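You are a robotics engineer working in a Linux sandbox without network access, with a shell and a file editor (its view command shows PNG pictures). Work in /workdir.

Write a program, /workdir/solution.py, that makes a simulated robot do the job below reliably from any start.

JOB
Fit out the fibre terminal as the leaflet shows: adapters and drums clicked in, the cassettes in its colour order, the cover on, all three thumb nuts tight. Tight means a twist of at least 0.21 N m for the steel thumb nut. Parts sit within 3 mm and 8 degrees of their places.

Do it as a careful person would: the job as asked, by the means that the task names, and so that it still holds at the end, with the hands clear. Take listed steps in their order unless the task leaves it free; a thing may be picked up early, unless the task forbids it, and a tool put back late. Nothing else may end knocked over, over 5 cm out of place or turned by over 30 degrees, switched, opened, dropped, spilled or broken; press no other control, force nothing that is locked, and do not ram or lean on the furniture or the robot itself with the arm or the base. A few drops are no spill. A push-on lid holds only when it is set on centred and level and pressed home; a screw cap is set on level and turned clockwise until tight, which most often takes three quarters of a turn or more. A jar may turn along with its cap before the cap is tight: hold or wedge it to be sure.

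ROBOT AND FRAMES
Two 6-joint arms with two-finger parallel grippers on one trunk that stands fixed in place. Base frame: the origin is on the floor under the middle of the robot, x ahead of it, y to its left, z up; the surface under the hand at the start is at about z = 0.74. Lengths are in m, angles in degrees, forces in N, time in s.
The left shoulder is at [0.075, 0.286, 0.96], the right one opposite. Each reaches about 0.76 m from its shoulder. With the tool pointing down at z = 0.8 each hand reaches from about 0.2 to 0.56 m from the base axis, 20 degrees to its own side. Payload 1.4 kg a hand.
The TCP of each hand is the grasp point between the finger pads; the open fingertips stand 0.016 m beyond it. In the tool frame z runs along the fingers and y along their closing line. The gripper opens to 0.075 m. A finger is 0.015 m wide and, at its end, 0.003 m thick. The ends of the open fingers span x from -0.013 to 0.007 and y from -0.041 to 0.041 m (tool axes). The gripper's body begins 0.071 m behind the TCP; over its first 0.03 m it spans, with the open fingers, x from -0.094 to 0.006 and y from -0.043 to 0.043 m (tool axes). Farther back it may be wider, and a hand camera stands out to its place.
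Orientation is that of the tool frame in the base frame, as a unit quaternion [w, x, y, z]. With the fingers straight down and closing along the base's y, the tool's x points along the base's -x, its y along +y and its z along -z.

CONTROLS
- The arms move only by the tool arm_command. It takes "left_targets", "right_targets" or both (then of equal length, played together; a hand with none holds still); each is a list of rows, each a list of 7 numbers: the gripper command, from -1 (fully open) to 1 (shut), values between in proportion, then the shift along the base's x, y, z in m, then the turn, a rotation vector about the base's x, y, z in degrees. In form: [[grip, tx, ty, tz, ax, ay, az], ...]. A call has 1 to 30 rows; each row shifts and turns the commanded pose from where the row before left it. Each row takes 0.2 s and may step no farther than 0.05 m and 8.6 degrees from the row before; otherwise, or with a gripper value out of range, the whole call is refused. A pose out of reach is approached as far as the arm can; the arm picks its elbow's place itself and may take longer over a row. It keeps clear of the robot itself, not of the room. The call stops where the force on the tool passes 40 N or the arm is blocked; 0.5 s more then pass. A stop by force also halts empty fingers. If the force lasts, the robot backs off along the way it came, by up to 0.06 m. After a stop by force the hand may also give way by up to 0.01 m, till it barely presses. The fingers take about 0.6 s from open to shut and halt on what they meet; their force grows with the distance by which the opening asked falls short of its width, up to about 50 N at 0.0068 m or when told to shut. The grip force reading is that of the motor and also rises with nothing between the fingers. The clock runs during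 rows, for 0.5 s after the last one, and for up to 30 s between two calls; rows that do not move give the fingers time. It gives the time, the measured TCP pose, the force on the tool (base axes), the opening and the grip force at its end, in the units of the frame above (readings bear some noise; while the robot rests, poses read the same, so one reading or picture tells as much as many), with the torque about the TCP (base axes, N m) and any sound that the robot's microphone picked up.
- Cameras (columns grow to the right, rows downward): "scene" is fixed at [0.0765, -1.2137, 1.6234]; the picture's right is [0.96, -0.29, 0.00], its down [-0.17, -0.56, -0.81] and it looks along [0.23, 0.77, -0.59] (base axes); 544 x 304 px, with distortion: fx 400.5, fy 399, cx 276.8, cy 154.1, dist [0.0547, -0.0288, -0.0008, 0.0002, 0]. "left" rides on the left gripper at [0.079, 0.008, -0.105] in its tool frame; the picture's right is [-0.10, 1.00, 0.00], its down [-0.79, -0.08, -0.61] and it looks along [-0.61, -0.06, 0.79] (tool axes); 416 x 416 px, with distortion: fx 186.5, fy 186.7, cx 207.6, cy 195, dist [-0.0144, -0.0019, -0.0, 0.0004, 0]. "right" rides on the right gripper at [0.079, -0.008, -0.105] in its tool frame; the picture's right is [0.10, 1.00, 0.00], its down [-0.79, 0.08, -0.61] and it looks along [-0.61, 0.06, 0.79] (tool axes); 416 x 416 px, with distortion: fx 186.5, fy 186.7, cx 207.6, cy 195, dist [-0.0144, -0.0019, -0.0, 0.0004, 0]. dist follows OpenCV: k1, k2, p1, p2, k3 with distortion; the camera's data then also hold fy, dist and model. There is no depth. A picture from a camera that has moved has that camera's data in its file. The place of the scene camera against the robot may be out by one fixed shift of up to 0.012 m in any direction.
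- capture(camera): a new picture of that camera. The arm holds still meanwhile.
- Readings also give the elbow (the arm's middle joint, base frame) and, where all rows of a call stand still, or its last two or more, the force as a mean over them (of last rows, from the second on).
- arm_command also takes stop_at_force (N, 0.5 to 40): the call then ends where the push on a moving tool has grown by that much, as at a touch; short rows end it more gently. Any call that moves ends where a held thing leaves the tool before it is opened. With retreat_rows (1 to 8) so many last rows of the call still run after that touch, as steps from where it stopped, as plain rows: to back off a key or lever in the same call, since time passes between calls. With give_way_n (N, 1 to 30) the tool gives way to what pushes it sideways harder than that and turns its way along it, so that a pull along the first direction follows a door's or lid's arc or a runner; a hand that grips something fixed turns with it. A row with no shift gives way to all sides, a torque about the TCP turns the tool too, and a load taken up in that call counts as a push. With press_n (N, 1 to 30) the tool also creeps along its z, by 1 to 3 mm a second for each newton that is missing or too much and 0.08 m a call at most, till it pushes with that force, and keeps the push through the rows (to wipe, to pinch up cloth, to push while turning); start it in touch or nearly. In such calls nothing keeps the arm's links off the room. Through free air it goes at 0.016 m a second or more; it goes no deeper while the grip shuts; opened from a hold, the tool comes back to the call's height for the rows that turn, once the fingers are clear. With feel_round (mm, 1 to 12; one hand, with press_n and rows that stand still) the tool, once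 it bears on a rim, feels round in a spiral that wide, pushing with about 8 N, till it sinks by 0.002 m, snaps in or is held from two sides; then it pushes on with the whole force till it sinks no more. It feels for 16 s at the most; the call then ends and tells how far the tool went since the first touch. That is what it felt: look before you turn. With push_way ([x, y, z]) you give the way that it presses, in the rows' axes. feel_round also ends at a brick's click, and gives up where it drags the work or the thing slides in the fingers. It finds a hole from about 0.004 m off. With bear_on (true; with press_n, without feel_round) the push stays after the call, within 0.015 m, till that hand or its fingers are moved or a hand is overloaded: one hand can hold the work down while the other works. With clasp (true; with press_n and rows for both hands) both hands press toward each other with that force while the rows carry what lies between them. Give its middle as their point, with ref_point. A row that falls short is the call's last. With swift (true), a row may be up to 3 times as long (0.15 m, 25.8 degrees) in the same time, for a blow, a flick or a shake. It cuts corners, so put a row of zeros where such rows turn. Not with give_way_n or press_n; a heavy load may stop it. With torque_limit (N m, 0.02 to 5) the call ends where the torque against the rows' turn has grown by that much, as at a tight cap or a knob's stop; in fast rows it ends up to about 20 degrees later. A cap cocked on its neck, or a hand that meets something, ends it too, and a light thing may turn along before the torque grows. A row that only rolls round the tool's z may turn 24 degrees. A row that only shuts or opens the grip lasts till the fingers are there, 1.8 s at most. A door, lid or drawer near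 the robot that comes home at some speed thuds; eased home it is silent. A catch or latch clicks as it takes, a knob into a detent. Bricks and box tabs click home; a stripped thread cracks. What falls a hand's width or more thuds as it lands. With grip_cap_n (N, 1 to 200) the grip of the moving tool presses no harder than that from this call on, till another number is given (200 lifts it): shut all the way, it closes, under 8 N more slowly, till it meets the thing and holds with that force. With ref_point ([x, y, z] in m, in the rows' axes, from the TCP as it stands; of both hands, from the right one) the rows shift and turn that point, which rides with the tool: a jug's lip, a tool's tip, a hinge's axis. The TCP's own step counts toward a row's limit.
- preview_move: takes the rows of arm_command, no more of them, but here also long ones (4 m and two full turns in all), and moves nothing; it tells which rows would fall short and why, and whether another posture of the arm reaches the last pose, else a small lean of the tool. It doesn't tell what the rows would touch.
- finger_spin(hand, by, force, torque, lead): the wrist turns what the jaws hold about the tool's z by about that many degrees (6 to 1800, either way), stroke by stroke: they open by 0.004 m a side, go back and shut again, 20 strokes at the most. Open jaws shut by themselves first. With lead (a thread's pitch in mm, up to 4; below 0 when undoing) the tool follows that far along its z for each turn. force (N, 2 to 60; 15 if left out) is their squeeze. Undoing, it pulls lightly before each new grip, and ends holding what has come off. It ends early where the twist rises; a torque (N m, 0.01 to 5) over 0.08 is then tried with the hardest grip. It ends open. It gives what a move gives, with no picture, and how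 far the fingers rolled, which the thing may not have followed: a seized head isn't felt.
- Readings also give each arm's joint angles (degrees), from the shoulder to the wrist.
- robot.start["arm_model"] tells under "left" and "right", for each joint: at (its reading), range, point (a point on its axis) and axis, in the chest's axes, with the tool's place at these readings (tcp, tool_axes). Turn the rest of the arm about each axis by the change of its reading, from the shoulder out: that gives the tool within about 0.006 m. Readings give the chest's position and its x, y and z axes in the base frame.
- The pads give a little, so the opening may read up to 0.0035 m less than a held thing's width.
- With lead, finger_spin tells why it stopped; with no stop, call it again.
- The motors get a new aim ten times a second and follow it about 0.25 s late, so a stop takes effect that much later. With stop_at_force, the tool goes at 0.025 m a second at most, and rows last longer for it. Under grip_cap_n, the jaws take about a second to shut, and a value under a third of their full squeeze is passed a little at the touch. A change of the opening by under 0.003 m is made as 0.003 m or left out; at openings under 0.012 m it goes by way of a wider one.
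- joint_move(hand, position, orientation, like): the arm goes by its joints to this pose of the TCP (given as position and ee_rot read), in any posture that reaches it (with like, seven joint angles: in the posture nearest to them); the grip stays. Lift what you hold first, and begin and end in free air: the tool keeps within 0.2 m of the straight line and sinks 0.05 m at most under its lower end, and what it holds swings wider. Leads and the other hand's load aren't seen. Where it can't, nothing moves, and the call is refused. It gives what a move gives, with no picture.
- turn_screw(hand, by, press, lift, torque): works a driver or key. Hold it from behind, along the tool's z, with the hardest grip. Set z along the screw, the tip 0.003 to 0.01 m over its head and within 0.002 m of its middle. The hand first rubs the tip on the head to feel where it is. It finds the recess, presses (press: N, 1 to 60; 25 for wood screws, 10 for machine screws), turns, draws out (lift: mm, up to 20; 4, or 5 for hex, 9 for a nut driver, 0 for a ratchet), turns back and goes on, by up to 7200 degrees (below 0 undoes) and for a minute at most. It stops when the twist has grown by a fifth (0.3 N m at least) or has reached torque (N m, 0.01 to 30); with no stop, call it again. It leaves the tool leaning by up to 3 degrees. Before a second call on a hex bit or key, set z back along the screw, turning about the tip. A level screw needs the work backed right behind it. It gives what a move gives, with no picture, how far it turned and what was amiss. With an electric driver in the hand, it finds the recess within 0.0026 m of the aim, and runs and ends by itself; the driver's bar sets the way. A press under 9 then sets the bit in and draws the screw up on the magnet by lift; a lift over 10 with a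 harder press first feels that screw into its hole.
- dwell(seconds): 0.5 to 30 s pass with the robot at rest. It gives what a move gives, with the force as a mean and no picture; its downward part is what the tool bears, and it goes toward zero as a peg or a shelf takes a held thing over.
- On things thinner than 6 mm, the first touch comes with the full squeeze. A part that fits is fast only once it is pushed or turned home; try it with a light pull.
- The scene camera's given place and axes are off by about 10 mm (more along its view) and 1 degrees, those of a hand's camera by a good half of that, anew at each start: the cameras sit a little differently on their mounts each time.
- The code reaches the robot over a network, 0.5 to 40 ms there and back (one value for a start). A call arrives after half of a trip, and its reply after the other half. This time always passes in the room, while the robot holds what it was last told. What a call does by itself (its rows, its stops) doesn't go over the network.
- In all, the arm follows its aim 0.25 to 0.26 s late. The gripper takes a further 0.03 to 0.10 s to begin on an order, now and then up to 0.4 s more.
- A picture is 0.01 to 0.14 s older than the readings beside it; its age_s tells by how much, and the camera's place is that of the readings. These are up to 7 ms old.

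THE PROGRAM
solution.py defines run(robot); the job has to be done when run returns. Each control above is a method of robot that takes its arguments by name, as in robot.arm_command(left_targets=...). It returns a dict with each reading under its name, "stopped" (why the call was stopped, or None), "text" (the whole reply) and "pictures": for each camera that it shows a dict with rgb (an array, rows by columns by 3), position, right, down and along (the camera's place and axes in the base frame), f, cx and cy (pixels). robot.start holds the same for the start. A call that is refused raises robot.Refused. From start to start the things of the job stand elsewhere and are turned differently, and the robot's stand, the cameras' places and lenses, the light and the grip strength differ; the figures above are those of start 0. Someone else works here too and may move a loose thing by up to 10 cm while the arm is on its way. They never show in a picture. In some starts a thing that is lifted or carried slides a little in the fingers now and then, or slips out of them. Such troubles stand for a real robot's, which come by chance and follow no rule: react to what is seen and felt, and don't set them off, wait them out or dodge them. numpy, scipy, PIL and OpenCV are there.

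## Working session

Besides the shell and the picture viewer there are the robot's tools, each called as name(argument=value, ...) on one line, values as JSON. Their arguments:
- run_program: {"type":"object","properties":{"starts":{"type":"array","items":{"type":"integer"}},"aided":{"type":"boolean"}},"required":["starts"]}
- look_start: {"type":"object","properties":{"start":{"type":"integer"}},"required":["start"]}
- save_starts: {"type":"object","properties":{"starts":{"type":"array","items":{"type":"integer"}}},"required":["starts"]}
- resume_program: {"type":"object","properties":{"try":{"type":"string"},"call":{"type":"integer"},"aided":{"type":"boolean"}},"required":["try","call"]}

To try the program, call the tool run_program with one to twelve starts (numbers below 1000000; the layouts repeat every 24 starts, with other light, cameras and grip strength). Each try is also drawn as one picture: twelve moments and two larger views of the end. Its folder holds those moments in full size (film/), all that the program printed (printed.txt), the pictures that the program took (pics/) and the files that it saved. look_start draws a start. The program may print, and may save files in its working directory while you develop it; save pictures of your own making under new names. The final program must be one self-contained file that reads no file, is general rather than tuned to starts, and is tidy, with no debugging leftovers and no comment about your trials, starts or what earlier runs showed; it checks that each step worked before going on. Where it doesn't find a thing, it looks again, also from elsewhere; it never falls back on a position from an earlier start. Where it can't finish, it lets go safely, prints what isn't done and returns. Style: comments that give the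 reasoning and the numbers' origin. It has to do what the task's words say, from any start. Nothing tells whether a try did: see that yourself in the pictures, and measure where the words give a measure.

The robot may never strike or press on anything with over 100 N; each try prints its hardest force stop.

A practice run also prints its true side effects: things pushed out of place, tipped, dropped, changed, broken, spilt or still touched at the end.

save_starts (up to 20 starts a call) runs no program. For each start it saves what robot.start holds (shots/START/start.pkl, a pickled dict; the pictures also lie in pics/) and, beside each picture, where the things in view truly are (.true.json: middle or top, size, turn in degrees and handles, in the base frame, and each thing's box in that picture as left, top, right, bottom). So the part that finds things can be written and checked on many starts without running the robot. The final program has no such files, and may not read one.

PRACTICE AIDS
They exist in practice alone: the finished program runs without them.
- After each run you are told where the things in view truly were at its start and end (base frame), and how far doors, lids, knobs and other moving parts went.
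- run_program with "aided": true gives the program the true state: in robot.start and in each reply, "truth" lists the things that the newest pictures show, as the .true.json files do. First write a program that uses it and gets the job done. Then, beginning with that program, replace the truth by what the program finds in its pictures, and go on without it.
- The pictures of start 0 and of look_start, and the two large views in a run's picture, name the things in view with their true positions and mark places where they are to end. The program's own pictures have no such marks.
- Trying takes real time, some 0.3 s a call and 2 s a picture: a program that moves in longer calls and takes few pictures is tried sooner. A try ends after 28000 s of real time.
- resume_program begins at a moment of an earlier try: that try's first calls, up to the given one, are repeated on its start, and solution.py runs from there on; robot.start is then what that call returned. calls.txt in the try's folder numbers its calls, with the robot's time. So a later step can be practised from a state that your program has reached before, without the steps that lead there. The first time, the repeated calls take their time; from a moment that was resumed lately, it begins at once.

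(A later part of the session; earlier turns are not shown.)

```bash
        good[good] = self.clearance(arm, raised(poses[good], -25), WIDEST, self.obstacles()) > 5
        return poses[good], tilt[good], roll[good]

    def look_at(self, arm, target, distance, turn=0.0):
        """A picture of the target from as steeply above as may be, with a roll near turn (degrees)."""
        poses, tilt, roll = self.vantages(arm, np.asarray(target, float), np.multiply(distance, [1, 1.2, 1.5, 1.9]))
        if not len(poses):
            raise Trouble(f"the {arm.name} camera cannot get a view")
        far = np.linalg.norm(poses[:, :3, 3] - target, axis=1)
        best = poses[np.argmin(tilt / DEG + 0.25 * abs(roll / DEG - turn) + 0.15 * far)]
        self.travel(arm, best, None if arm.thing else WIDEST)
        return arm.look()

    def nearest_arm(self, point):
        return min(self.arms, key=lambda arm: abs(arm.shoulder[1] - point[1]) + 80 * (arm in self.parked))

    # ---- the housing, and the arms' errors

    def sight_housing(self, shot, reach, others=()):
        """The housing as this picture shows it near where it is expected, or None."""
        pose, share = refind_housing(shot, self.housing.pose, reach, self.screens() + list(others))
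        DEV.fit(shot, 'housing', pose, share)  #dbg
        DEV('housing', DEV.six(step_to(self.housing.pose, pose)), share)  #dbg
        # A fit that barely moves the housing needs less evidence than one that does.
        moved_by = abs(apply(pose, HOUSING.corners) - apply(self.housing.pose, HOUSING.corners)).max()
        level = not self.table or (abs(pose[2, 3]) < 12 and pose[2, 2] > np.cos(3 * DEG))
        return pose if level and share > (0.55 if moved_by < 6 else 0.64) else None

    def seek_housing(self, arm):
        """Look for the housing from one place after another; the picture and its pose in it."""
        for dx, dy, turn in ((0, 0, 0), (0, 0, -60), (-70, 50, 30), (70, -50, -30), (-70, -70, 0), (70, 70, 60)):
            shot = self.look_at(arm, self.housing.pose[:3, 3] + [dx, dy, 0], 360, turn * arm.side)
            pose = self.sight_housing(shot, 25)
            pose = find_housing(shot) if pose is None else pose
            if pose is not None:
                self.set_housing(levelled(pose))
                return shot, pose
        raise Trouble("the housing is not to be seen")

    def calibrate(self):
        """Find each arm's joint offsets from views of the housing in very different postures."""
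        sightings = []
        for arm in self.arms:
            arm.find_fingers([Shot(arm.robot.start["pictures"][arm.name], arm)])
        for arm in self.arms:
            shot, pose = self.seek_housing(arm)
            own = [(shot, inverse(shot.pose) @ pose)]
            poses = self.vantages(arm, self.housing.pose[:3, 3], (270, 350))[0]
            angles = backward(arm.shoulder, poses)[0] * [3, 2, 2, 1.5, 1.5, 0.5]  # by their usual ranges
            chosen = [np.linalg.norm(angles - angles.mean(0), axis=1).argmax()]
            while len(chosen) < 7:
                chosen.append(np.linalg.norm(angles[:, None] - angles[chosen], axis=2).min(1).argmax())
            for i in sorted(chosen, key=lambda i: angles[i, 5] * arm.side):
                self.fit_arms(sightings + own)
                self.travel(arm, poses[i])
                shot = arm.look()
                pose = self.sight_housing(shot, 25)
                pose = find_housing(shot) if pose is None else pose
                if pose is not None:
                    own.append((shot, inverse(shot.pose) @ pose))
            arm.find_fingers([shot for shot, _ in own])
            sightings += own
        self.fit_arms(sightings)

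    def fit_arms(self, sightings):
        """Joint offsets, camera leans and the housing's place that best explain the sightings.

        A sighting is good to about 1 mm and 0.25 degrees, and one far off counts for little.
        Offsets are expected within 3 degrees, a camera's lean about the fingertips within 0.4.
        """
        def unpack(x):
            for arm, part in zip(self.arms, x[3:].reshape(2, 9)):
                arm.offsets, arm.lean = part[:6], part[6:]
            return flat(*x[:3])

        def misses(x):
            housing = unpack(x)
            steps = [step_to(housing, shot.arm.true_pose(shot.q) @ shot.arm.mount @ seen) for shot, seen in sightings]
            steps = np.array(steps) / np.repeat([1, 0.25 * DEG], 3)
            size = (steps ** 2).mean(1, keepdims=True) / 6 + 1e-9
            steps *= np.sqrt(np.log1p(size) / size)
            return np.r_[steps.ravel(), x[3:] / np.tile(np.repeat([3, 0.4], [6, 3]) * DEG, 2)]

        x = np.concatenate([self.housing.pose[:2, 3], [yaw_of(self.housing.pose)]]
                           + [np.r_[arm.offsets, arm.lean] for arm in self.arms])
        result = least_squares(misses, x, x_scale=np.r_[100, 100, np.ones(19)], method="lm", xtol=1e-4, ftol=1e-4)
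        self.set_housing(unpack(result.x))
        DEV('fit_arms', len(sightings), result.x[:2], result.x[2:] / DEG, 'rms', np.sqrt((result.fun[:-18].reshape(-1, 6) ** 2).mean(1)))  #dbg

    # ---- the table and the loose parts

    def survey(self):
        """Pictures of the whole table. Each further survey takes them from other places."""
        x, y, turn = ((0, 0, 0), (-50, 70, 60), (50, -60, -60), (0, 110, -30))[self.surveys % 4]
        self.surveys += 1
        places = ((500, 130), (340, 130), (340, 400), (500, 400), (660, 400), (660, 130))
        return [self.look_at(arm, [a + x, (b + y) * arm.side, 0], 330, turn)
                for arm in sorted(self.arms, key=lambda arm: arm in self.parked) for a, b in places]

    def map_table(self, shots):
        """Find the table's edges, the strip and the leaflet by where bare table is seen."""
        xs, ys = np.arange(150, 1000, 3), np.arange(-800, 800, 3)
        grid = np.stack(np.broadcast_arrays(xs[:, None], ys, 3), -1)
        votes = weights = 0
        for shot in shots:
            way = shot.pose[:3, 3] - grid
            weight = shot.shows(grid) * (way[..., 2] / np.linalg.norm(way, axis=-1)) ** 8
            votes = votes + weight * shot.sample(shot.pixels(grid), np.where(shot.colours["table"], -1.0, 1.0))
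            weights = weights + weight
        taken = votes / (weights + 1e-4)  # from -1, bare, to +1
        bare = taken < -0.3
        front = xs[np.argmax(bare[:, abs(ys) < 450].mean(1) > 0.4)]
        sides = ys[bare[(xs > front) & (xs < front + 450)].mean(0) > 0.5]
        self.table = [[front, sides.min()], [front + 520, sides.max()]]
        taken *= (xs[:, None] > front + 10) & (ys > sides.min() + 10) & (ys < sides.max() - 10)
        taken *= HOUSING.beyond(self.housing.pose, grid) > 10
        self.strip = Thing(STRIP, best_oblong(taken, xs, ys, STRIP.half, (3, 12), 90 + span(4, 1)))
        behind = taken * (xs[:, None] > self.strip.pose[0, 3] + 280)
        self.leaflet = Thing(LEAFLET, best_oblong(behind, xs, ys, LEAFLET.half - [5, 0], (3, 25), -90 + span(12, 1.5)))
        self.fixtures += [self.strip, self.leaflet]
        DEV('table', np.ravel(self.table), 'strip', DEV.xyw(self.strip.pose), 'leaflet', DEV.xyw(self.leaflet.pose))  #dbg

    def rests(self, kind, pose):
        """How a part at about this pose may be lying: as it is or, if it is an adapter
        by the strip, flat on the table, flat on the strip, or leaning on the strip's end."""
        beyond = STRIP.beyond(self.strip.pose, pose[:3, 3])
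        if kind not in (SINGLE, TWIN) or beyond > 22 or pose[2, 3] > 12:
            return [pose]
        along = (inverse(self.strip.pose) @ pose)[0, 3]
        rests = [levelled(pose, STRIP.height * (beyond < 2))]
        if abs(along) > STRIP.half[0] - 12:
            outward = np.sign(along * pose[:3, 0] @ self.strip.pose[:3, 0])
            rests += [levelled(pose, 6) @ frame(R=rot(1, outward * tilt * DEG)) for tilt in (16, 25)]
        return rests

    def sight(self, shot, kind, pose, reach, others):
        """A loose part's pose in a picture, within reach of a guess, and how sure that is (up to 1)."""
        turns = [0] if kind.round else span(reach / 2, 3)
        pose = best_painted(shot, kind, around(pose, span(reach, max(2, reach / 10)), turns), others)[0]
        results = []
        for rest in self.rests(kind, pose):
            level = rest[2, 2] > np.cos(8 * DEG)
            rest = slid_along_view(shot, pose, step_to(pose, rest))
            poses = around(rest, span(4, max(1, kind.radius / 80)), [0] if kind.round else span(min(8, 400 / kind.radius), 1.5))
            found, share = shot.search(kind.shape, poses, STANDING if level else LEANING, others)
            match = paint_match(shot, kind, found[None], others)[0][0]
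            DEV.fit(shot, kind.name, found, share, f'm{match:.2f}')  #dbg
            # The fit may have drifted along the view, and a round part's turn means nothing.
            found = slid_along_view(shot, found, np.r_[found[:3, :3].T @ UP * (rest - found)[2, 3], 0, 0, 0])
            found = frame(found[:3, 3], rest[:3, :3]) if kind.round else levelled(found, rest[2, 3]) if level else found
            results.append((found, min(share + 0.15 * (kind is COVER), match + 0.1) + 0.05 * level))
        return max(results, key=lambda result: result[1])

    def take_stock(self, shots):
        """Add the parts that these pictures show and that are not yet known."""
        for kind in KINDS:
            if sum(thing.kind is kind for thing in self.things) >= kind.count:
                continue
            screens = self.screens() + [(HOUSING.shape, self.housing.pose)]
            spots = [(shot, match, pose) for shot in shots for match, pose in spot(shot, kind, 0, screens)]
            found = []
            for shot, match, pose in sorted(spots, key=lambda s: self.obliqueness(s[0], s[2])):
                if not self.is_vacant(kind, pose) or sum(apart(pose, p) < 12 for _, p in found) > 1:
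                    continue
                # A true part shows in most of the pictures that have its place in view.
                votes = sum(max([m for s, m, p in spots if s is other and apart(p, pose) < 16], default=0) for other in shots)
                views = sum(self.obliqueness(other, pose) < 1.2 and paint_match(other, kind, pose[None], screens)[1][0]
                            for other in shots)
                pose, sureness = self.sight(shot, kind, pose, 4, screens)
                found.append((sureness * min(votes / (views + 0.3), 1), pose))
            for score, pose in sorted(found, key=lambda pair: -pair[0]):
                DEV.stock(kind, score, pose, self.is_vacant(kind, pose))  #dbg
                if score > 0.25 and self.is_vacant(kind, pose) and sum(t.kind is kind for t in self.things) < kind.count:
                    self.things.append(Thing(kind, pose))

    @staticmethod
    def obliqueness(shot, pose):
        return apart(shot.pose, pose) / shot.pose[2, 3]

    def is_vacant(self, kind, pose):
        """Whether a part could lie here: on the table, and not in something else."""
        others = [t for t in self.obstacles() if t is not self.strip or kind not in (SINGLE, TWIN)]
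        return self.on_table(kind, pose) > -5 and all(t.gap(kind, pose[None])[0] > -7 for t in others)
E
python - <<'E'
s=open('/workdir/dev/devtools.py').read()
s=s.replace("    def watch(s,robot):","""    def six(s,v): return np.r_[v[:3],np.degrees(v[3:])]
    def xyw(s,T): return np.array([T[0,3],T[1,3],np.degrees(np.arctan2(T[1,0],T[0,0])),T[2,3],np.degrees(np.arccos(min(1,T[2,2])))]).round().astype(int)
    def stock(s,kind,score,pose,vacant):
        if vacant: s('stock',kind.name,score,s.xyw(pose))
    def watch(s,robot):""")
open('/workdir/dev/devtools.py','w').write(s)
E
./build; cd dev; cat > t29.py <<'E'
from sv import *; import time,io
L=pickle.load(open('lab.pkl','rb')); ims=[]; OUT={}
class R: pass
def bench(H,S):
    b=Bench.__new__(Bench); b.housing=Thing(HOUSING,H); b.things=[]; b.fixtures=[Thing(TRUNK,np.eye(4))]; b.strip=b.leaflet=b.table=None; b.parked=set(); return b
for st in [int(a) for a in sys.argv[1:]] or S011+S007:
    H,T,S=survey(st); b=bench(H,S); DEV.f=io.StringIO(); sc=[]; DEV.stock=lambda k,s,p,v: sc.append((k,s,sum(t.kind is k for t in b.things)<k.count)) if v else 0
    t=time.time(); b.map_table(S); b.take_stock(S); t=time.time()-t
    miss=[k.name for k in KINDS.values() if k is not HOUSING for _ in range(k.count-sum(x.kind is k for x in b.things))]; bad=[]
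    for k,P,tilt in T:
        c=[x for x in b.things if x.kind is k]; x=min(c,key=lambda x:apart(x.pose,P)) if c else None
        if x is None: continue
        d=apart(x.pose,P); dy=0 if k.round else abs(wrapped(yaw_of(x.pose)-yaw_of(P),np.pi))/DEG; tl=np.degrees(np.arccos(min(1,x.pose[2,2])))
        if d>14 or dy>8 or abs(tl-tilt)>8 or (tilt<3 and abs(x.pose[2,3]-P[2,3])>3): bad.append(f'{k.name}: d{d:.0f} yaw{dy:.0f} z{x.pose[2,3]-P[2,3]:.0f} tilt {tl:.0f}/{tilt}')
    lo=min((s,k.name) for k,s,ok in sc if ok); hi=max([(s,k.name) for k,s,ok in sc if not ok],default=(0,''))
    print(st,f'{t:.0f}s',np.ravel(b.table)[[0,1,3]],DEV.xyw(b.strip.pose)[:3],DEV.xyw(b.leaflet.pose)[:3],f'lo {lo[0]:.2f} {lo[1]} hi {hi[0]:.2f} {hi[1]}',miss,bad,flush=True)
    OUT[st]=dict(H=H,table=b.table,strip=b.strip.pose,leaflet=b.leaflet.pose,things=[(x.kind.name,x.pose) for x in b.things])
    im,xs,ys=mosaic(S)
    for x in b.things+b.fixtures[1:]:
        p=apply(x.pose,x.kind.outline); cv2.polylines(im,[(np.c_[680-p[:,1],860-p[:,0]]/2*8).astype(np.int32)],True,(255,0,0),1,cv2.LINE_AA,3)
    cv2.putText(im,f'{st}',(3,14),0,.45,(255,0,0),1,cv2.LINE_AA); ims.append(im)
pickle.dump(OUT,open(f'stock_{sys.argv[1] if sys.argv[1:] else "all"}.pkl','wb')); save('a',grid(ims[:8],2))
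E
export OMP_NUM_THREADS=1 OPENBLAS_NUM_THREADS=1; python t29.py 96 99 100 101 104 110 111 112 114 115 116 118 > /tmp/a.txt 2>&1 & python t29.py 1 2 3 7 9 12 13 14 17 18 22 23; wait; cat /tmp/a.txt
```

```text
1 20s [ 315 -620  580] [672 -20  90] [987 -41 -78] lo 0.47 green adapter hi 0.74 thumb nut [] ['orange cassette: d14 yaw1 z0 tilt 0/0', 'grommet: d76 yaw72 z0 tilt 0/0', 'green adapter: d8 yaw0 z-8 tilt 0/0', 'green adapter: d6 yaw0 z-8 tilt 0/0', 'green adapter: d4 yaw0 z-8 tilt 0/0', 'green adapter: d3 yaw0 z-8 tilt 0/0']
2 20s [ 315 -578  619] [ 483 -290   94] [852  64 -90] lo 0.47 blue adapter hi 0.66 grommet ['cover'] ['grommet: d128 yaw37 z0 tilt 0/0', 'blue adapter: d12 yaw28 z-8 tilt 0/0', 'green adapter: d11 yaw1 z-8 tilt 0/0', 'green adapter: d7 yaw1 z-8 tilt 0/0', 'green adapter: d5 yaw1 z-8 tilt 0/0', 'thumb nut: d452 yaw0 z0 tilt 0/0']
3 20s [ 258 -611  580] [624 -14  93] [ 954 -170  -81] lo 0.44 splitter hi 0.60 thumb nut [] ['grommet: d120 yaw14 z0 tilt 0/0', 'blue adapter: d5 yaw19 z-8 tilt 0/0', 'green adapter: d1 yaw3 z2 tilt 0/15', 'green adapter: d3 yaw1 z-8 tilt 0/0', 'green adapter: d2 yaw0 z-8 tilt 0/0', 'green adapter: d2 yaw1 z-8 tilt 0/0']
7 18s [ 363 -653  538] [435  91  90] [ 903 -149  -90] lo 0.43 splitter hi 0.65 capsule [] ['orange cassette: d15 yaw0 z0 tilt 0/0', 'blue adapter: d4 yaw32 z-8 tilt 0/0', 'green adapter: d5 yaw0 z-8 tilt 0/0', 'green adapter: d4 yaw0 z-8 tilt 0/0']
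9 15s [ 315 -611  583] [384 136  90] [849  52 -78] lo 0.43 green adapter hi 0.53 grommet [] ['green adapter: d6 yaw1 z-8 tilt 0/0', 'green adapter: d5 yaw1 z-8 tilt 0/0', 'green adapter: d3 yaw1 z-8 tilt 0/0']
12 19s [ 309 -626  571] [720   7  94] [ 150 -800  -78] lo 0.15 green adapter hi 0.70 thumb nut ['green adapter'] ['grommet: d152 yaw4 z0 tilt 0/0', 'cover: d19 yaw1 z0 tilt 0/0', 'blue adapter: d8 yaw5 z-8 tilt 0/0', 'green adapter: d9 yaw2 z-8 tilt 0/0', 'green adapter: d83 yaw7 z-8 tilt 0/0', 'green adapter: d10 yaw9 z0 tilt 0/21']
13 20s [ 372 -563  625] [498 331  89] [891  43 -82] lo 0.09 green adapter hi 0.67 thumb nut ['green adapter'] ['blue adapter: d2 yaw0 z-8 tilt 0/0', 'green adapter: d52 yaw0 z-8 tilt 0/0', 'green adapter: d2 yaw0 z-8 tilt 0/0', 'green adapter: d4 yaw0 z-8 tilt 0/0', 'green adapter: d3 yaw0 z-8 tilt 0/0']
14 20s [ 273 -623  565] [651  13  94] [966 -17 -78] lo 0.28 splitter hi 0.63 grommet ['cover', 'brown cassette'] ['grommet: d180 yaw89 z0 tilt 0/0', 'blue adapter: d3 yaw45 z-8 tilt 0/0', 'green adapter: d10 yaw2 z-8 tilt 0/0', 'green adapter: d7 yaw2 z-8 tilt 0/0', 'green adapter: d4 yaw2 z-8 tilt 0/0']
17 18s [ 312 -725  472] [384  37  90] [858 -95 -96] lo 0.36 green adapter hi 0.63 thumb nut [] ['green adapter: d13 yaw2 z-8 tilt 0/0']
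18 19s [ 210 -704  487] [ 363 -494   89] [ 768 -134  -90] lo 0.09 splitter hi 0.63 grommet ['splitter'] ['capsule: d780 yaw0 z0 tilt 0/0', 'blue adapter: d6 yaw1 z-8 tilt 0/0', 'green adapter: d6 yaw3 z1 tilt 0/18', 'green adapter: d1 yaw1 z-8 tilt 0/0', 'green adapter: d1 yaw1 z-8 tilt 0/0']
22 23s [ 234 -719  475] [ 417 -470   92] [ 786 -185  -90] lo 0.51 thumb nut hi 0.60 grommet ['cover'] ['blue adapter: d4 yaw1 z-8 tilt 0/0', 'green adapter: d11 yaw5 z1 tilt 0/25', 'green adapter: d6 yaw1 z-8 tilt 0/0', 'green adapter: d7 yaw1 z-8 tilt 0/0', 'green adapter: d6 yaw1 z-8 tilt 0/0']
23 24s [ 363 -503  685] [ 411 -155   89] [864   7 -90] lo 0.26 green adapter hi 0.62 grommet [] ['brown cassette: d17 yaw0 z0 tilt 0/0', 'capsule: d691 yaw0 z0 tilt 0/0', 'grommet: d301 yaw32 z0 tilt 0/0', 'grommet: d85 yaw77 z0 tilt 0/0', 'blue adapter: d3 yaw22 z-8 tilt 0/0', 'green adapter: d6 yaw18 z-8 tilt 0/0', 'green adapter: d1 yaw1 z-8 tilt 0/0', 'green adapter: d3 yaw1 z-8 tilt 0/0', 'green adapter: d0 yaw1 z0 tilt 0/22']
96 25s [ 216 -701  493] [ 606 -134   88] [996 262 -90] lo 0.41 splitter hi 0.71 grommet [] ['brown cassette: d15 yaw1 z0 tilt 0/0', 'grommet: d61 yaw82 z0 tilt 0/0', 'blue adapter: d6 yaw19 z-8 tilt 0/0', 'green adapter: d7 yaw0 z-8 tilt 0/0', 'green adapter: d7 yaw0 z-8 tilt 0/0', 'green adapter: d4 yaw1 z-8 tilt 0/0']
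99 28s [ 261 -611  583] [624 -20  92] [ 963 -161 -102] lo 0.45 blue adapter hi 0.71 grommet ['drum'] ['splitter: d357 yaw38 z0 tilt 0/0', 'blue adapter: d9 yaw75 z-8 tilt 0/0', 'green adapter: d4 yaw0 z2 tilt 0/15', 'green adapter: d1 yaw0 z-8 tilt 0/0', 'green adapter: d2 yaw1 z-8 tilt 0/0', 'green adapter: d4 yaw1 z-8 tilt 0/0', 'drum: d320 yaw0 z0 tilt 0/0']
100 21s [ 264 -557  637] [339 172  90] [768  49 -87] lo 0.51 green adapter hi 0.54 capsule [] ['splitter: d17 yaw1 z0 tilt 0/0', 'green adapter: d7 yaw2 z1 tilt 0/17']
101 24s [ 264 -659  535] [642 -80  87] [984 -38 -78] lo 0.48 splitter hi 0.68 thumb nut [] ['grommet: d244 yaw84 z0 tilt 0/0', 'blue adapter: d3 yaw26 z-8 tilt 0/0', 'green adapter: d2 yaw0 z-8 tilt 0/0', 'green adapter: d3 yaw0 z-8 tilt 0/0', 'green adapter: d3 yaw0 z-8 tilt 0/0']
104 20s [ 261 -557  637] [291 -56  89] [801 -65 -90] lo 0.46 splitter hi 0.60 grommet [] ['grommet: d254 yaw68 z0 tilt 0/0', 'blue adapter: d2 yaw0 z-8 tilt 0/0', 'green adapter: d5 yaw0 z-8 tilt 0/0', 'green adapter: d2 yaw0 z-8 tilt 0/0', 'green adapter: d2 yaw0 z-8 tilt 0/0']
110 25s [ 270 -620  568] [654   7  94] [999 -83 -78] lo 0.28 splitter hi 0.68 thumb nut ['brown cassette'] ['grommet: d169 yaw84 z0 tilt 0/0', 'grommet: d15 yaw1 z0 tilt 0/0', 'cover: d15 yaw1 z0 tilt 0/0', 'blue adapter: d12 yaw35 z-8 tilt 0/0', 'green adapter: d8 yaw2 z-8 tilt 0/0', 'green adapter: d3 yaw2 z-8 tilt 0/0', 'green adapter: d2 yaw2 z-8 tilt 0/0']
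111 20s [ 261 -665  529] [336  85  90] [ 798 -134  -99] lo 0.12 splitter hi 0.48 thumb nut ['splitter', 'brown cassette'] []
112 23s [ 261 -674  520] [ 360 -521   88] [ 783 -173  -92] lo 0.10 splitter hi 0.46 capsule ['splitter'] ['grommet: d124 yaw45 z0 tilt 0/0', 'grommet: d15 yaw2 z0 tilt 0/0', 'blue adapter: d6 yaw3 z-8 tilt 0/0', 'green adapter: d10 yaw2 z-8 tilt 0/0', 'green adapter: d6 yaw2 z-8 tilt 0/0', 'green adapter: d6 yaw2 z-8 tilt 0/0', 'green adapter: d6 yaw1 z-8 tilt 0/0', 'drum: d14 yaw0 z0 tilt 0/0']
114 22s [ 213 -707  490] [ 312 -449   92] [ 765 -149  -90] lo 0.25 green adapter hi 0.49 grommet ['green adapter'] ['splitter: d16 yaw1 z0 tilt 0/0', 'blue cassette: d20 yaw2 z0 tilt 0/0', 'brown cassette: d24 yaw1 z0 tilt 0/0', 'grommet: d279 yaw68 z0 tilt 0/0', 'grommet: d223 yaw53 z0 tilt 0/0', 'blue adapter: d9 yaw7 z-8 tilt 0/0', 'green adapter: d8 yaw0 z1 tilt 0/18', 'green adapter: d4 yaw1 z-8 tilt 0/0', 'green adapter: d66 yaw1 z-8 tilt 0/0', 'drum: d21 yaw0 z0 tilt 0/0']
115 27s [ 261 -563  628] [642  40  90] [ 987 -119  -78] lo 0.48 splitter hi 0.69 grommet ['brown cassette'] ['splitter: d17 yaw0 z0 tilt 0/0', 'grommet: d50 yaw75 z0 tilt 0/0', 'blue adapter: d1 yaw0 z-8 tilt 0/0', 'green adapter: d3 yaw0 z-8 tilt 0/0', 'green adapter: d0 yaw0 z-8 tilt 0/0', 'green adapter: d1 yaw1 z-8 tilt 0/0']
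116 20s [ 225 -608  580] [ 261 -326   89] [768  16 -92] lo 0.36 splitter hi 0.60 thumb nut ['brown cassette'] ['splitter: d15 yaw1 z0 tilt 0/0', 'grommet: d155 yaw63 z0 tilt 0/0', 'blue adapter: d2 yaw0 z-8 tilt 0/0', 'green adapter: d4 yaw0 z-8 tilt 0/0', 'green adapter: d3 yaw0 z-8 tilt 0/0', 'green adapter: d1 yaw2 z-8 tilt 0/0', 'green adapter: d4 yaw1 z-8 tilt 0/0']
118 31s [ 234 -722  478] [ 543 -533   94] [ 912 -185  -90] lo 0.31 splitter hi 0.64 grommet ['cover'] ['grommet: d69 yaw84 z0 tilt 0/0', 'blue adapter: d10 yaw75 z-8 tilt 0/0', 'green adapter: d7 yaw0 z1 tilt 0/25', 'green adapter: d5 yaw1 z-8 tilt 0/0', 'green adapter: d7 yaw1 z-8 tilt 0/0', 'green adapter: d6 yaw1 z-8 tilt 0/0']
```

```bash
cd /workdir; ls; cat build; wc -l src/*.py
```

```text
build
dev
final.py
pics
runs
shots
solution.py
src
src_ctx3
start0
v
#!/bin/bash
# dev/lib.py: all parts with the debug lines; final.py: without them
cd /workdir; (echo "import sys; sys.path.insert(0,'/workdir/dev'); from devtools import DEV"; cat src/[a-z]_*.py) > dev/lib.py
cat src/[a-z]_*.py | grep -v '#dbg' > final.py
  187 src/a_base.py
  103 src/b_shapes.py
  221 src/c_parts.py
  298 src/d_vision.py
  190 src/e_arm.py
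  294 src/f_bench.py
 1293 total
```

```bash
cd /workdir; cat src/a_base.py src/b_shapes.py
```

```text
"""Fit out the fibre terminal in the order of its leaflet.

The arms are soft and their readings are several degrees off, so every part is
measured with a hand camera against the fingers and against the housing, by
fitting the edges of a small solid model. The last millimetre is left to the
arm's own give. Where a seat or a part is out of comfortable reach, the
housing or the part is first slid or passed to a better place.

Lengths are in mm and angles in radians unless a name or a table says degrees.
Axes are those of the robot's base, with z counted from the table top.
"""
import itertools
from collections import namedtuple

import cv2
import numpy as np
from scipy.optimize import least_squares
from scipy.sparse import csgraph, csr_matrix
from scipy.spatial.transform import Rotation

TABLE = np.array([0.0, 0.0, 740.0])  # the table top in the base frame
DEG = np.pi / 180
UP = np.array([0.0, 0.0, 1.0])


class Trouble(Exception):
    """A step did not work out; the caller may look again and retry."""


# ---------------------------------------------------------------- geometry

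def rot(axis, angle):
    """Turn about x, y or z (0, 1, 2); angle may be an array."""
    angle = np.asarray(angle, float)
    i, j = (axis + 1) % 3, (axis + 2) % 3
    R = np.zeros(angle.shape + (3, 3))
    R[..., axis, axis] = 1
    R[..., i, i] = R[..., j, j] = np.cos(angle)
    R[..., j, i] = np.sin(angle)
    R[..., i, j] = -np.sin(angle)
    return R


def rot_by(vector):
    return cv2.Rodrigues(np.asarray(vector, float))[0]


def rot_vector(R):
    return Rotation.from_matrix(R).as_rotvec()


def frame(p=(0, 0, 0), R=np.eye(3)):
    """Pose matrix, or a stack of them."""
    p = np.asarray(p, float)
    T = np.zeros(np.broadcast_shapes(p.shape[:-1], R.shape[:-2]) + (4, 4))
    T[..., :3, :3], T[..., :3, 3], T[..., 3, 3] = R, p, 1
    return T


def flat(x, y, yaw=0.0, z=0.0):
    """Pose of an upright thing."""
    return frame(np.stack(np.broadcast_arrays(x, y, z), -1), rot(2, yaw))


def yaw_of(T):
    return np.arctan2(T[..., 1, 0], T[..., 0, 0])


def levelled(T, z=0.0):
    return flat(T[0, 3], T[1, 3], yaw_of(T), z)


def inverse(T):
    R = np.swapaxes(T[..., :3, :3], -1, -2)
    return frame(-(R @ T[..., :3, 3:])[..., 0], R)


def apply(T, points):
    """Carry points by a pose, or a list of points by each of many poses."""
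    shift = T[:3, 3] if T.ndim == 2 else T[..., None, :3, 3]
    return np.asarray(points) @ np.swapaxes(T[..., :3, :3], -1, -2) + shift


def moved(T, shift):
    return frame(T[..., :3, 3] + shift, T[..., :3, :3])


def raised(T, height):
    return moved(T, height * UP)


def nudged(T, step):
    """T after a shift and a turn (six numbers) in its own axes."""
    return T @ frame(step[:3], rot_by(step[3:]))


def step_to(A, B):
    """The step for which nudged(A, step) is B."""
    D = inverse(A) @ B
    return np.r_[D[:3, 3], rot_vector(D[:3, :3])]


def between(A, B, share):
    return nudged(A, share * step_to(A, B))


def apart(A, B):
    """Distance of two poses in plan view."""
    return np.hypot(A[..., 0, 3] - B[..., 0, 3], A[..., 1, 3] - B[..., 1, 3])


def wrapped(angle, period=2 * np.pi):
    return (angle + period / 2) % period - period / 2


def span(half, step):
    n = int(round(half / step))
    return np.arange(-n, n + 1) * step


def mesh(*axes):
    return [a.ravel() for a in np.meshgrid(*axes, indexing="ij")]


def around(pose, shifts, turns):
    """The pose shifted along x and y and turned about its vertical, in all combinations."""
    x, y, yaw = mesh(shifts, shifts, np.multiply(turns, DEG))
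    return moved(flat(x, y, yaw) @ frame(R=pose[:3, :3]), pose[:3, 3])


def circle(count):
    """Level unit vectors all round."""
    return rot(2, np.arange(count) * 2 * np.pi / count)[..., 0]


# -------------------------------------------------------------- kinematics

# Link offsets and ranges of robot.start["arm_model"], restated with all joints
# at zero when the arm points straight up and with the right arm's senses.
SHOULDERS = {"left": np.array([60.0, 300, 220]), "right": np.array([60.0, -300, 220])}
AXES = (2, 1, 1, 1, 0, 2)
LINKS = np.array([[0, 0, 0], [20, 0, 0], [0, 0, 264], [-60, 0, 245], [0, 0, 74], [0, 0, 0]])
WRIST_TO_TCP = np.array([44, 0, 166.3])
UPPER_ARM, FOREARM, STRAIGHT_ELBOW = 264, np.hypot(60, 245), np.arctan2(60, 245)
RANGES = np.array([[-148, 148], [-88, 118], [2, 175], [-88, 88], [-88, 88], [-118, 118]]) * DEG


def forward(shoulder, q):
    """Tool pose at joint angles q, and its Jacobian (shift rows, then turn rows)."""
    R, p, axes, pivots = np.eye(3), shoulder, [], []
    for angle, axis, link in zip(q, AXES, LINKS):
        p = p + R @ link
        axes.append(R[:, axis])
        pivots.append(p)
        R = R @ rot(axis, angle)
    p = p + R @ WRIST_TO_TCP
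    return frame(p, R), np.vstack([np.cross(axes, p - np.array(pivots)).T, np.transpose(axes)])


def backward(shoulder, T, least_bend=0.0):
    """Joint angles (elbow up) for tool poses, and by how much the arm is too short.

    Out of reach, the wrist stays on the line from the shoulder to its place.
    """
    R = T[..., :3, :3]
    wrist = T[..., :3, 3] - R @ WRIST_TO_TCP - shoulder
    swing = np.arctan2(wrist[..., 1], wrist[..., 0])
    M = rot(2, -swing) @ R
    pitch = np.arctan2(M[..., 0, 2], M[..., 2, 2]) % (2 * np.pi)
    out = np.hypot(wrist[..., 0], wrist[..., 1]) - LINKS[1, 0] - LINKS[4, 2] * np.sin(pitch)
    up = wrist[..., 2] - LINKS[4, 2] * np.cos(pitch)
    cosine = (out ** 2 + up ** 2 - UPPER_ARM ** 2 - FOREARM ** 2) / (2 * UPPER_ARM * FOREARM)
    bend = np.maximum(np.arccos(np.clip(cosine, -1, 1)), least_bend)
    lift = np.arctan2(out, up) - np.arctan2(FOREARM * np.sin(bend), UPPER_ARM + FOREARM * np.cos(bend))
    elbow = bend + STRAIGHT_ELBOW
    q = np.stack([swing, lift, elbow, pitch - lift - elbow, -np.arcsin(np.clip(M[..., 1, 2], -1, 1)),
                  np.arctan2(M[..., 1, 0], M[..., 1, 1])], -1)
    return q, np.hypot(out, up) - UPPER_ARM - FOREARM


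def pointing(yaw, tilt, roll=0.0):
    """Tool axes with the fingers down, then tipped by tilt towards the heading yaw.

    Without roll the jaws close level and across that heading, and the camera is
    on the side that the fingers point away from.
    """
    return rot(2, yaw) @ rot(1, -np.asarray(tilt)) @ rot(2, roll) @ np.diag([-1.0, 1, -1])


# ------------------------------------------------------------------ shapes

class Shape:
    """A solid of boxes (x0, x1, y0, y1, z0, z1) and upright tubes (x, y, outer radius,
    inner radius, z0, z1), with painted lines (start, end) and points along its edges."""

    def __init__(self, boxes=(), tubes=(), lines=(), spacing=1.5):
        self.boxes = np.sort(np.array(boxes, float).reshape(-1, 3, 2), 2)
        self.tubes = np.array(tubes, float).reshape(-1, 6)
        self.spacing = spacing
        runs = []
        for box, axis in itertools.product(self.boxes, range(3)):
            for corner in itertools.product(*[b[:1] if i == axis else b for i, b in enumerate(box)]):
                runs.append(self._run(corner, corner + np.ptp(box[axis]) * np.eye(3)[axis]))
        for x, y, outer, inner, z0, z1 in self.tubes:
            for r, z in itertools.product([r for r in (outer, inner) if r], (z0, z1)):
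                a = np.linspace(0, 2 * np.pi, max(8, int(2 * np.pi * r / spacing)), endpoint=False)
                c, s = np.cos(a), np.sin(a)
                runs.append(np.c_[x + r * c, y + r * s, 0 * a + z, -s, c, 0 * a])
        runs = [r[self._is_corner(r)] for r in runs]
        self.runs = runs + [self._run(*ends) for ends in np.array(lines, float).reshape(-1, 2, 3)]
        points = np.vstack(self.runs)[:, :3]
        self.low, self.high = points.min(0), points.max(0)
        self.radius = np.hypot(points[:, 0], points[:, 1]).max()

    def _run(self, a, b):
        """Rows of (point, direction) along a straight edge."""
        a, way = np.array(a), np.subtract(b, a)
        length = np.linalg.norm(way)
        n = max(2, round(length / self.spacing))
        return np.c_[a + np.outer((np.arange(n) + 0.5) / n, way), np.tile(way / length, (n, 1))]

    def _is_corner(self, run):
        """An edge shows where one or three of the four quarters round it are solid."""
        u = np.where(abs(run[:, 5:]) > 0.9, [1.0, 0, 0], UP)
        v = np.cross(run[:, 3:], u)
        solid = sum(self.distance(run[:, :3] + a * u + b * v) < 0 for a in (-0.2, 0.2) for b in (-0.2, 0.2))
        return solid % 2 == 1

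    def distance(self, points):
        """How far points lie outside the solid (inside: below zero)."""
        p = points[..., None, :]
        nearest = np.full(points.shape[:-1], np.inf)
        if len(self.boxes):
            gaps = np.maximum(self.boxes[..., 0] - p, p - self.boxes[..., 1])
            outside = np.sqrt((np.maximum(gaps, 0) ** 2).sum(-1))
            nearest = (outside + np.minimum(gaps.max(-1), 0)).min(-1)
        if len(self.tubes):
            x, y, outer, inner, z0, z1 = self.tubes.T
            r = np.hypot(p[..., 0] - x, p[..., 1] - y)
            a = np.maximum(r - outer, np.where(inner > 0, inner - r, -np.inf))
            b = np.maximum(z0 - p[..., 2], p[..., 2] - z1)
            outside = np.hypot(np.maximum(a, 0), np.maximum(b, 0))
            nearest = np.minimum(nearest, (outside + np.minimum(np.maximum(a, b), 0)).min(-1))
        return nearest

    def hides(self, eye, points, grow=-0.1):
        """Which points the solid, grown by so much, hides from the eye."""
        way = points - eye
        way = np.where(abs(way) < 1e-6, 1e-6, way)
        a = (self.boxes[..., 0] - grow - eye) / way[:, None]
        b = (self.boxes[..., 1] + grow - eye) / way[:, None]
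        hidden = (np.maximum(np.minimum(a, b).max(2), 0) < np.minimum(np.maximum(a, b).min(2), 1)).any(1)
        _, _, outer, inner, z0, z1 = self.tubes.T
        off = eye[:2] - self.tubes[:, :2]
        A, B, C = (way[:, :2] ** 2).sum(1)[:, None], way[:, :2] @ off.T, (off ** 2).sum(1)
        root = np.sqrt(np.maximum(B * B - A * (C - (outer + grow) ** 2), 0))
        a, b = (z0 - grow - eye[2]) / way[:, 2:], (z1 + grow - eye[2]) / way[:, 2:]
        enter = np.maximum(np.maximum((-B - root) / A, np.minimum(a, b)), 0)
        leave = np.minimum(np.minimum((-B + root) / A, np.maximum(a, b)), 1)
        widest = np.maximum(C + 2 * B * enter + A * enter ** 2, C + 2 * B * leave + A * leave ** 2)
        bore = np.where(inner > 0, np.maximum(inner - grow, 0), 0)
        return hidden | ((enter < leave) & (widest > bore ** 2)).any(1)

    def edges(self, eye):
        """Points, directions and run numbers of the edges and outlines that the eye sees."""
        runs = list(self.runs)
        for x, y, r, _, z0, z1 in self.tubes:
            towards = np.arctan2(eye[1] - y, eye[0] - x)
            aside = np.arccos(min(1, r / np.hypot(eye[0] - x, eye[1] - y)))
            for a in (towards - aside, towards + aside):
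                foot = np.array([x + r * np.cos(a), y + r * np.sin(a), 0])
                runs.append(self._run(foot + z0 * UP, foot + z1 * UP))
        rows = np.vstack(runs)
        number = np.repeat(np.arange(len(runs)), [len(r) for r in runs])
        seen = ~self.hides(eye, rows[:, :3])
        return rows[seen, :3], rows[seen, 3:], number[seen]


def mirrored(box, x=True, y=True):
    """A box and its mirror images across x = 0 and y = 0."""
    return [np.multiply(box, [a, a, b, b, 1, 1]) for a in (1, -1)[:1 + x] for b in (1, -1)[:1 + y]]


def shifted(boxes, x, y):
    return [np.add(box, [x, x, y, y, 0, 0]) for box in boxes]


def rectangle(x, y, z):
    corners = [(-x, -y, z), (x, -y, z), (x, y, z), (-x, y, z)]
    return list(zip(corners, corners[1:] + corners[:1]))
```

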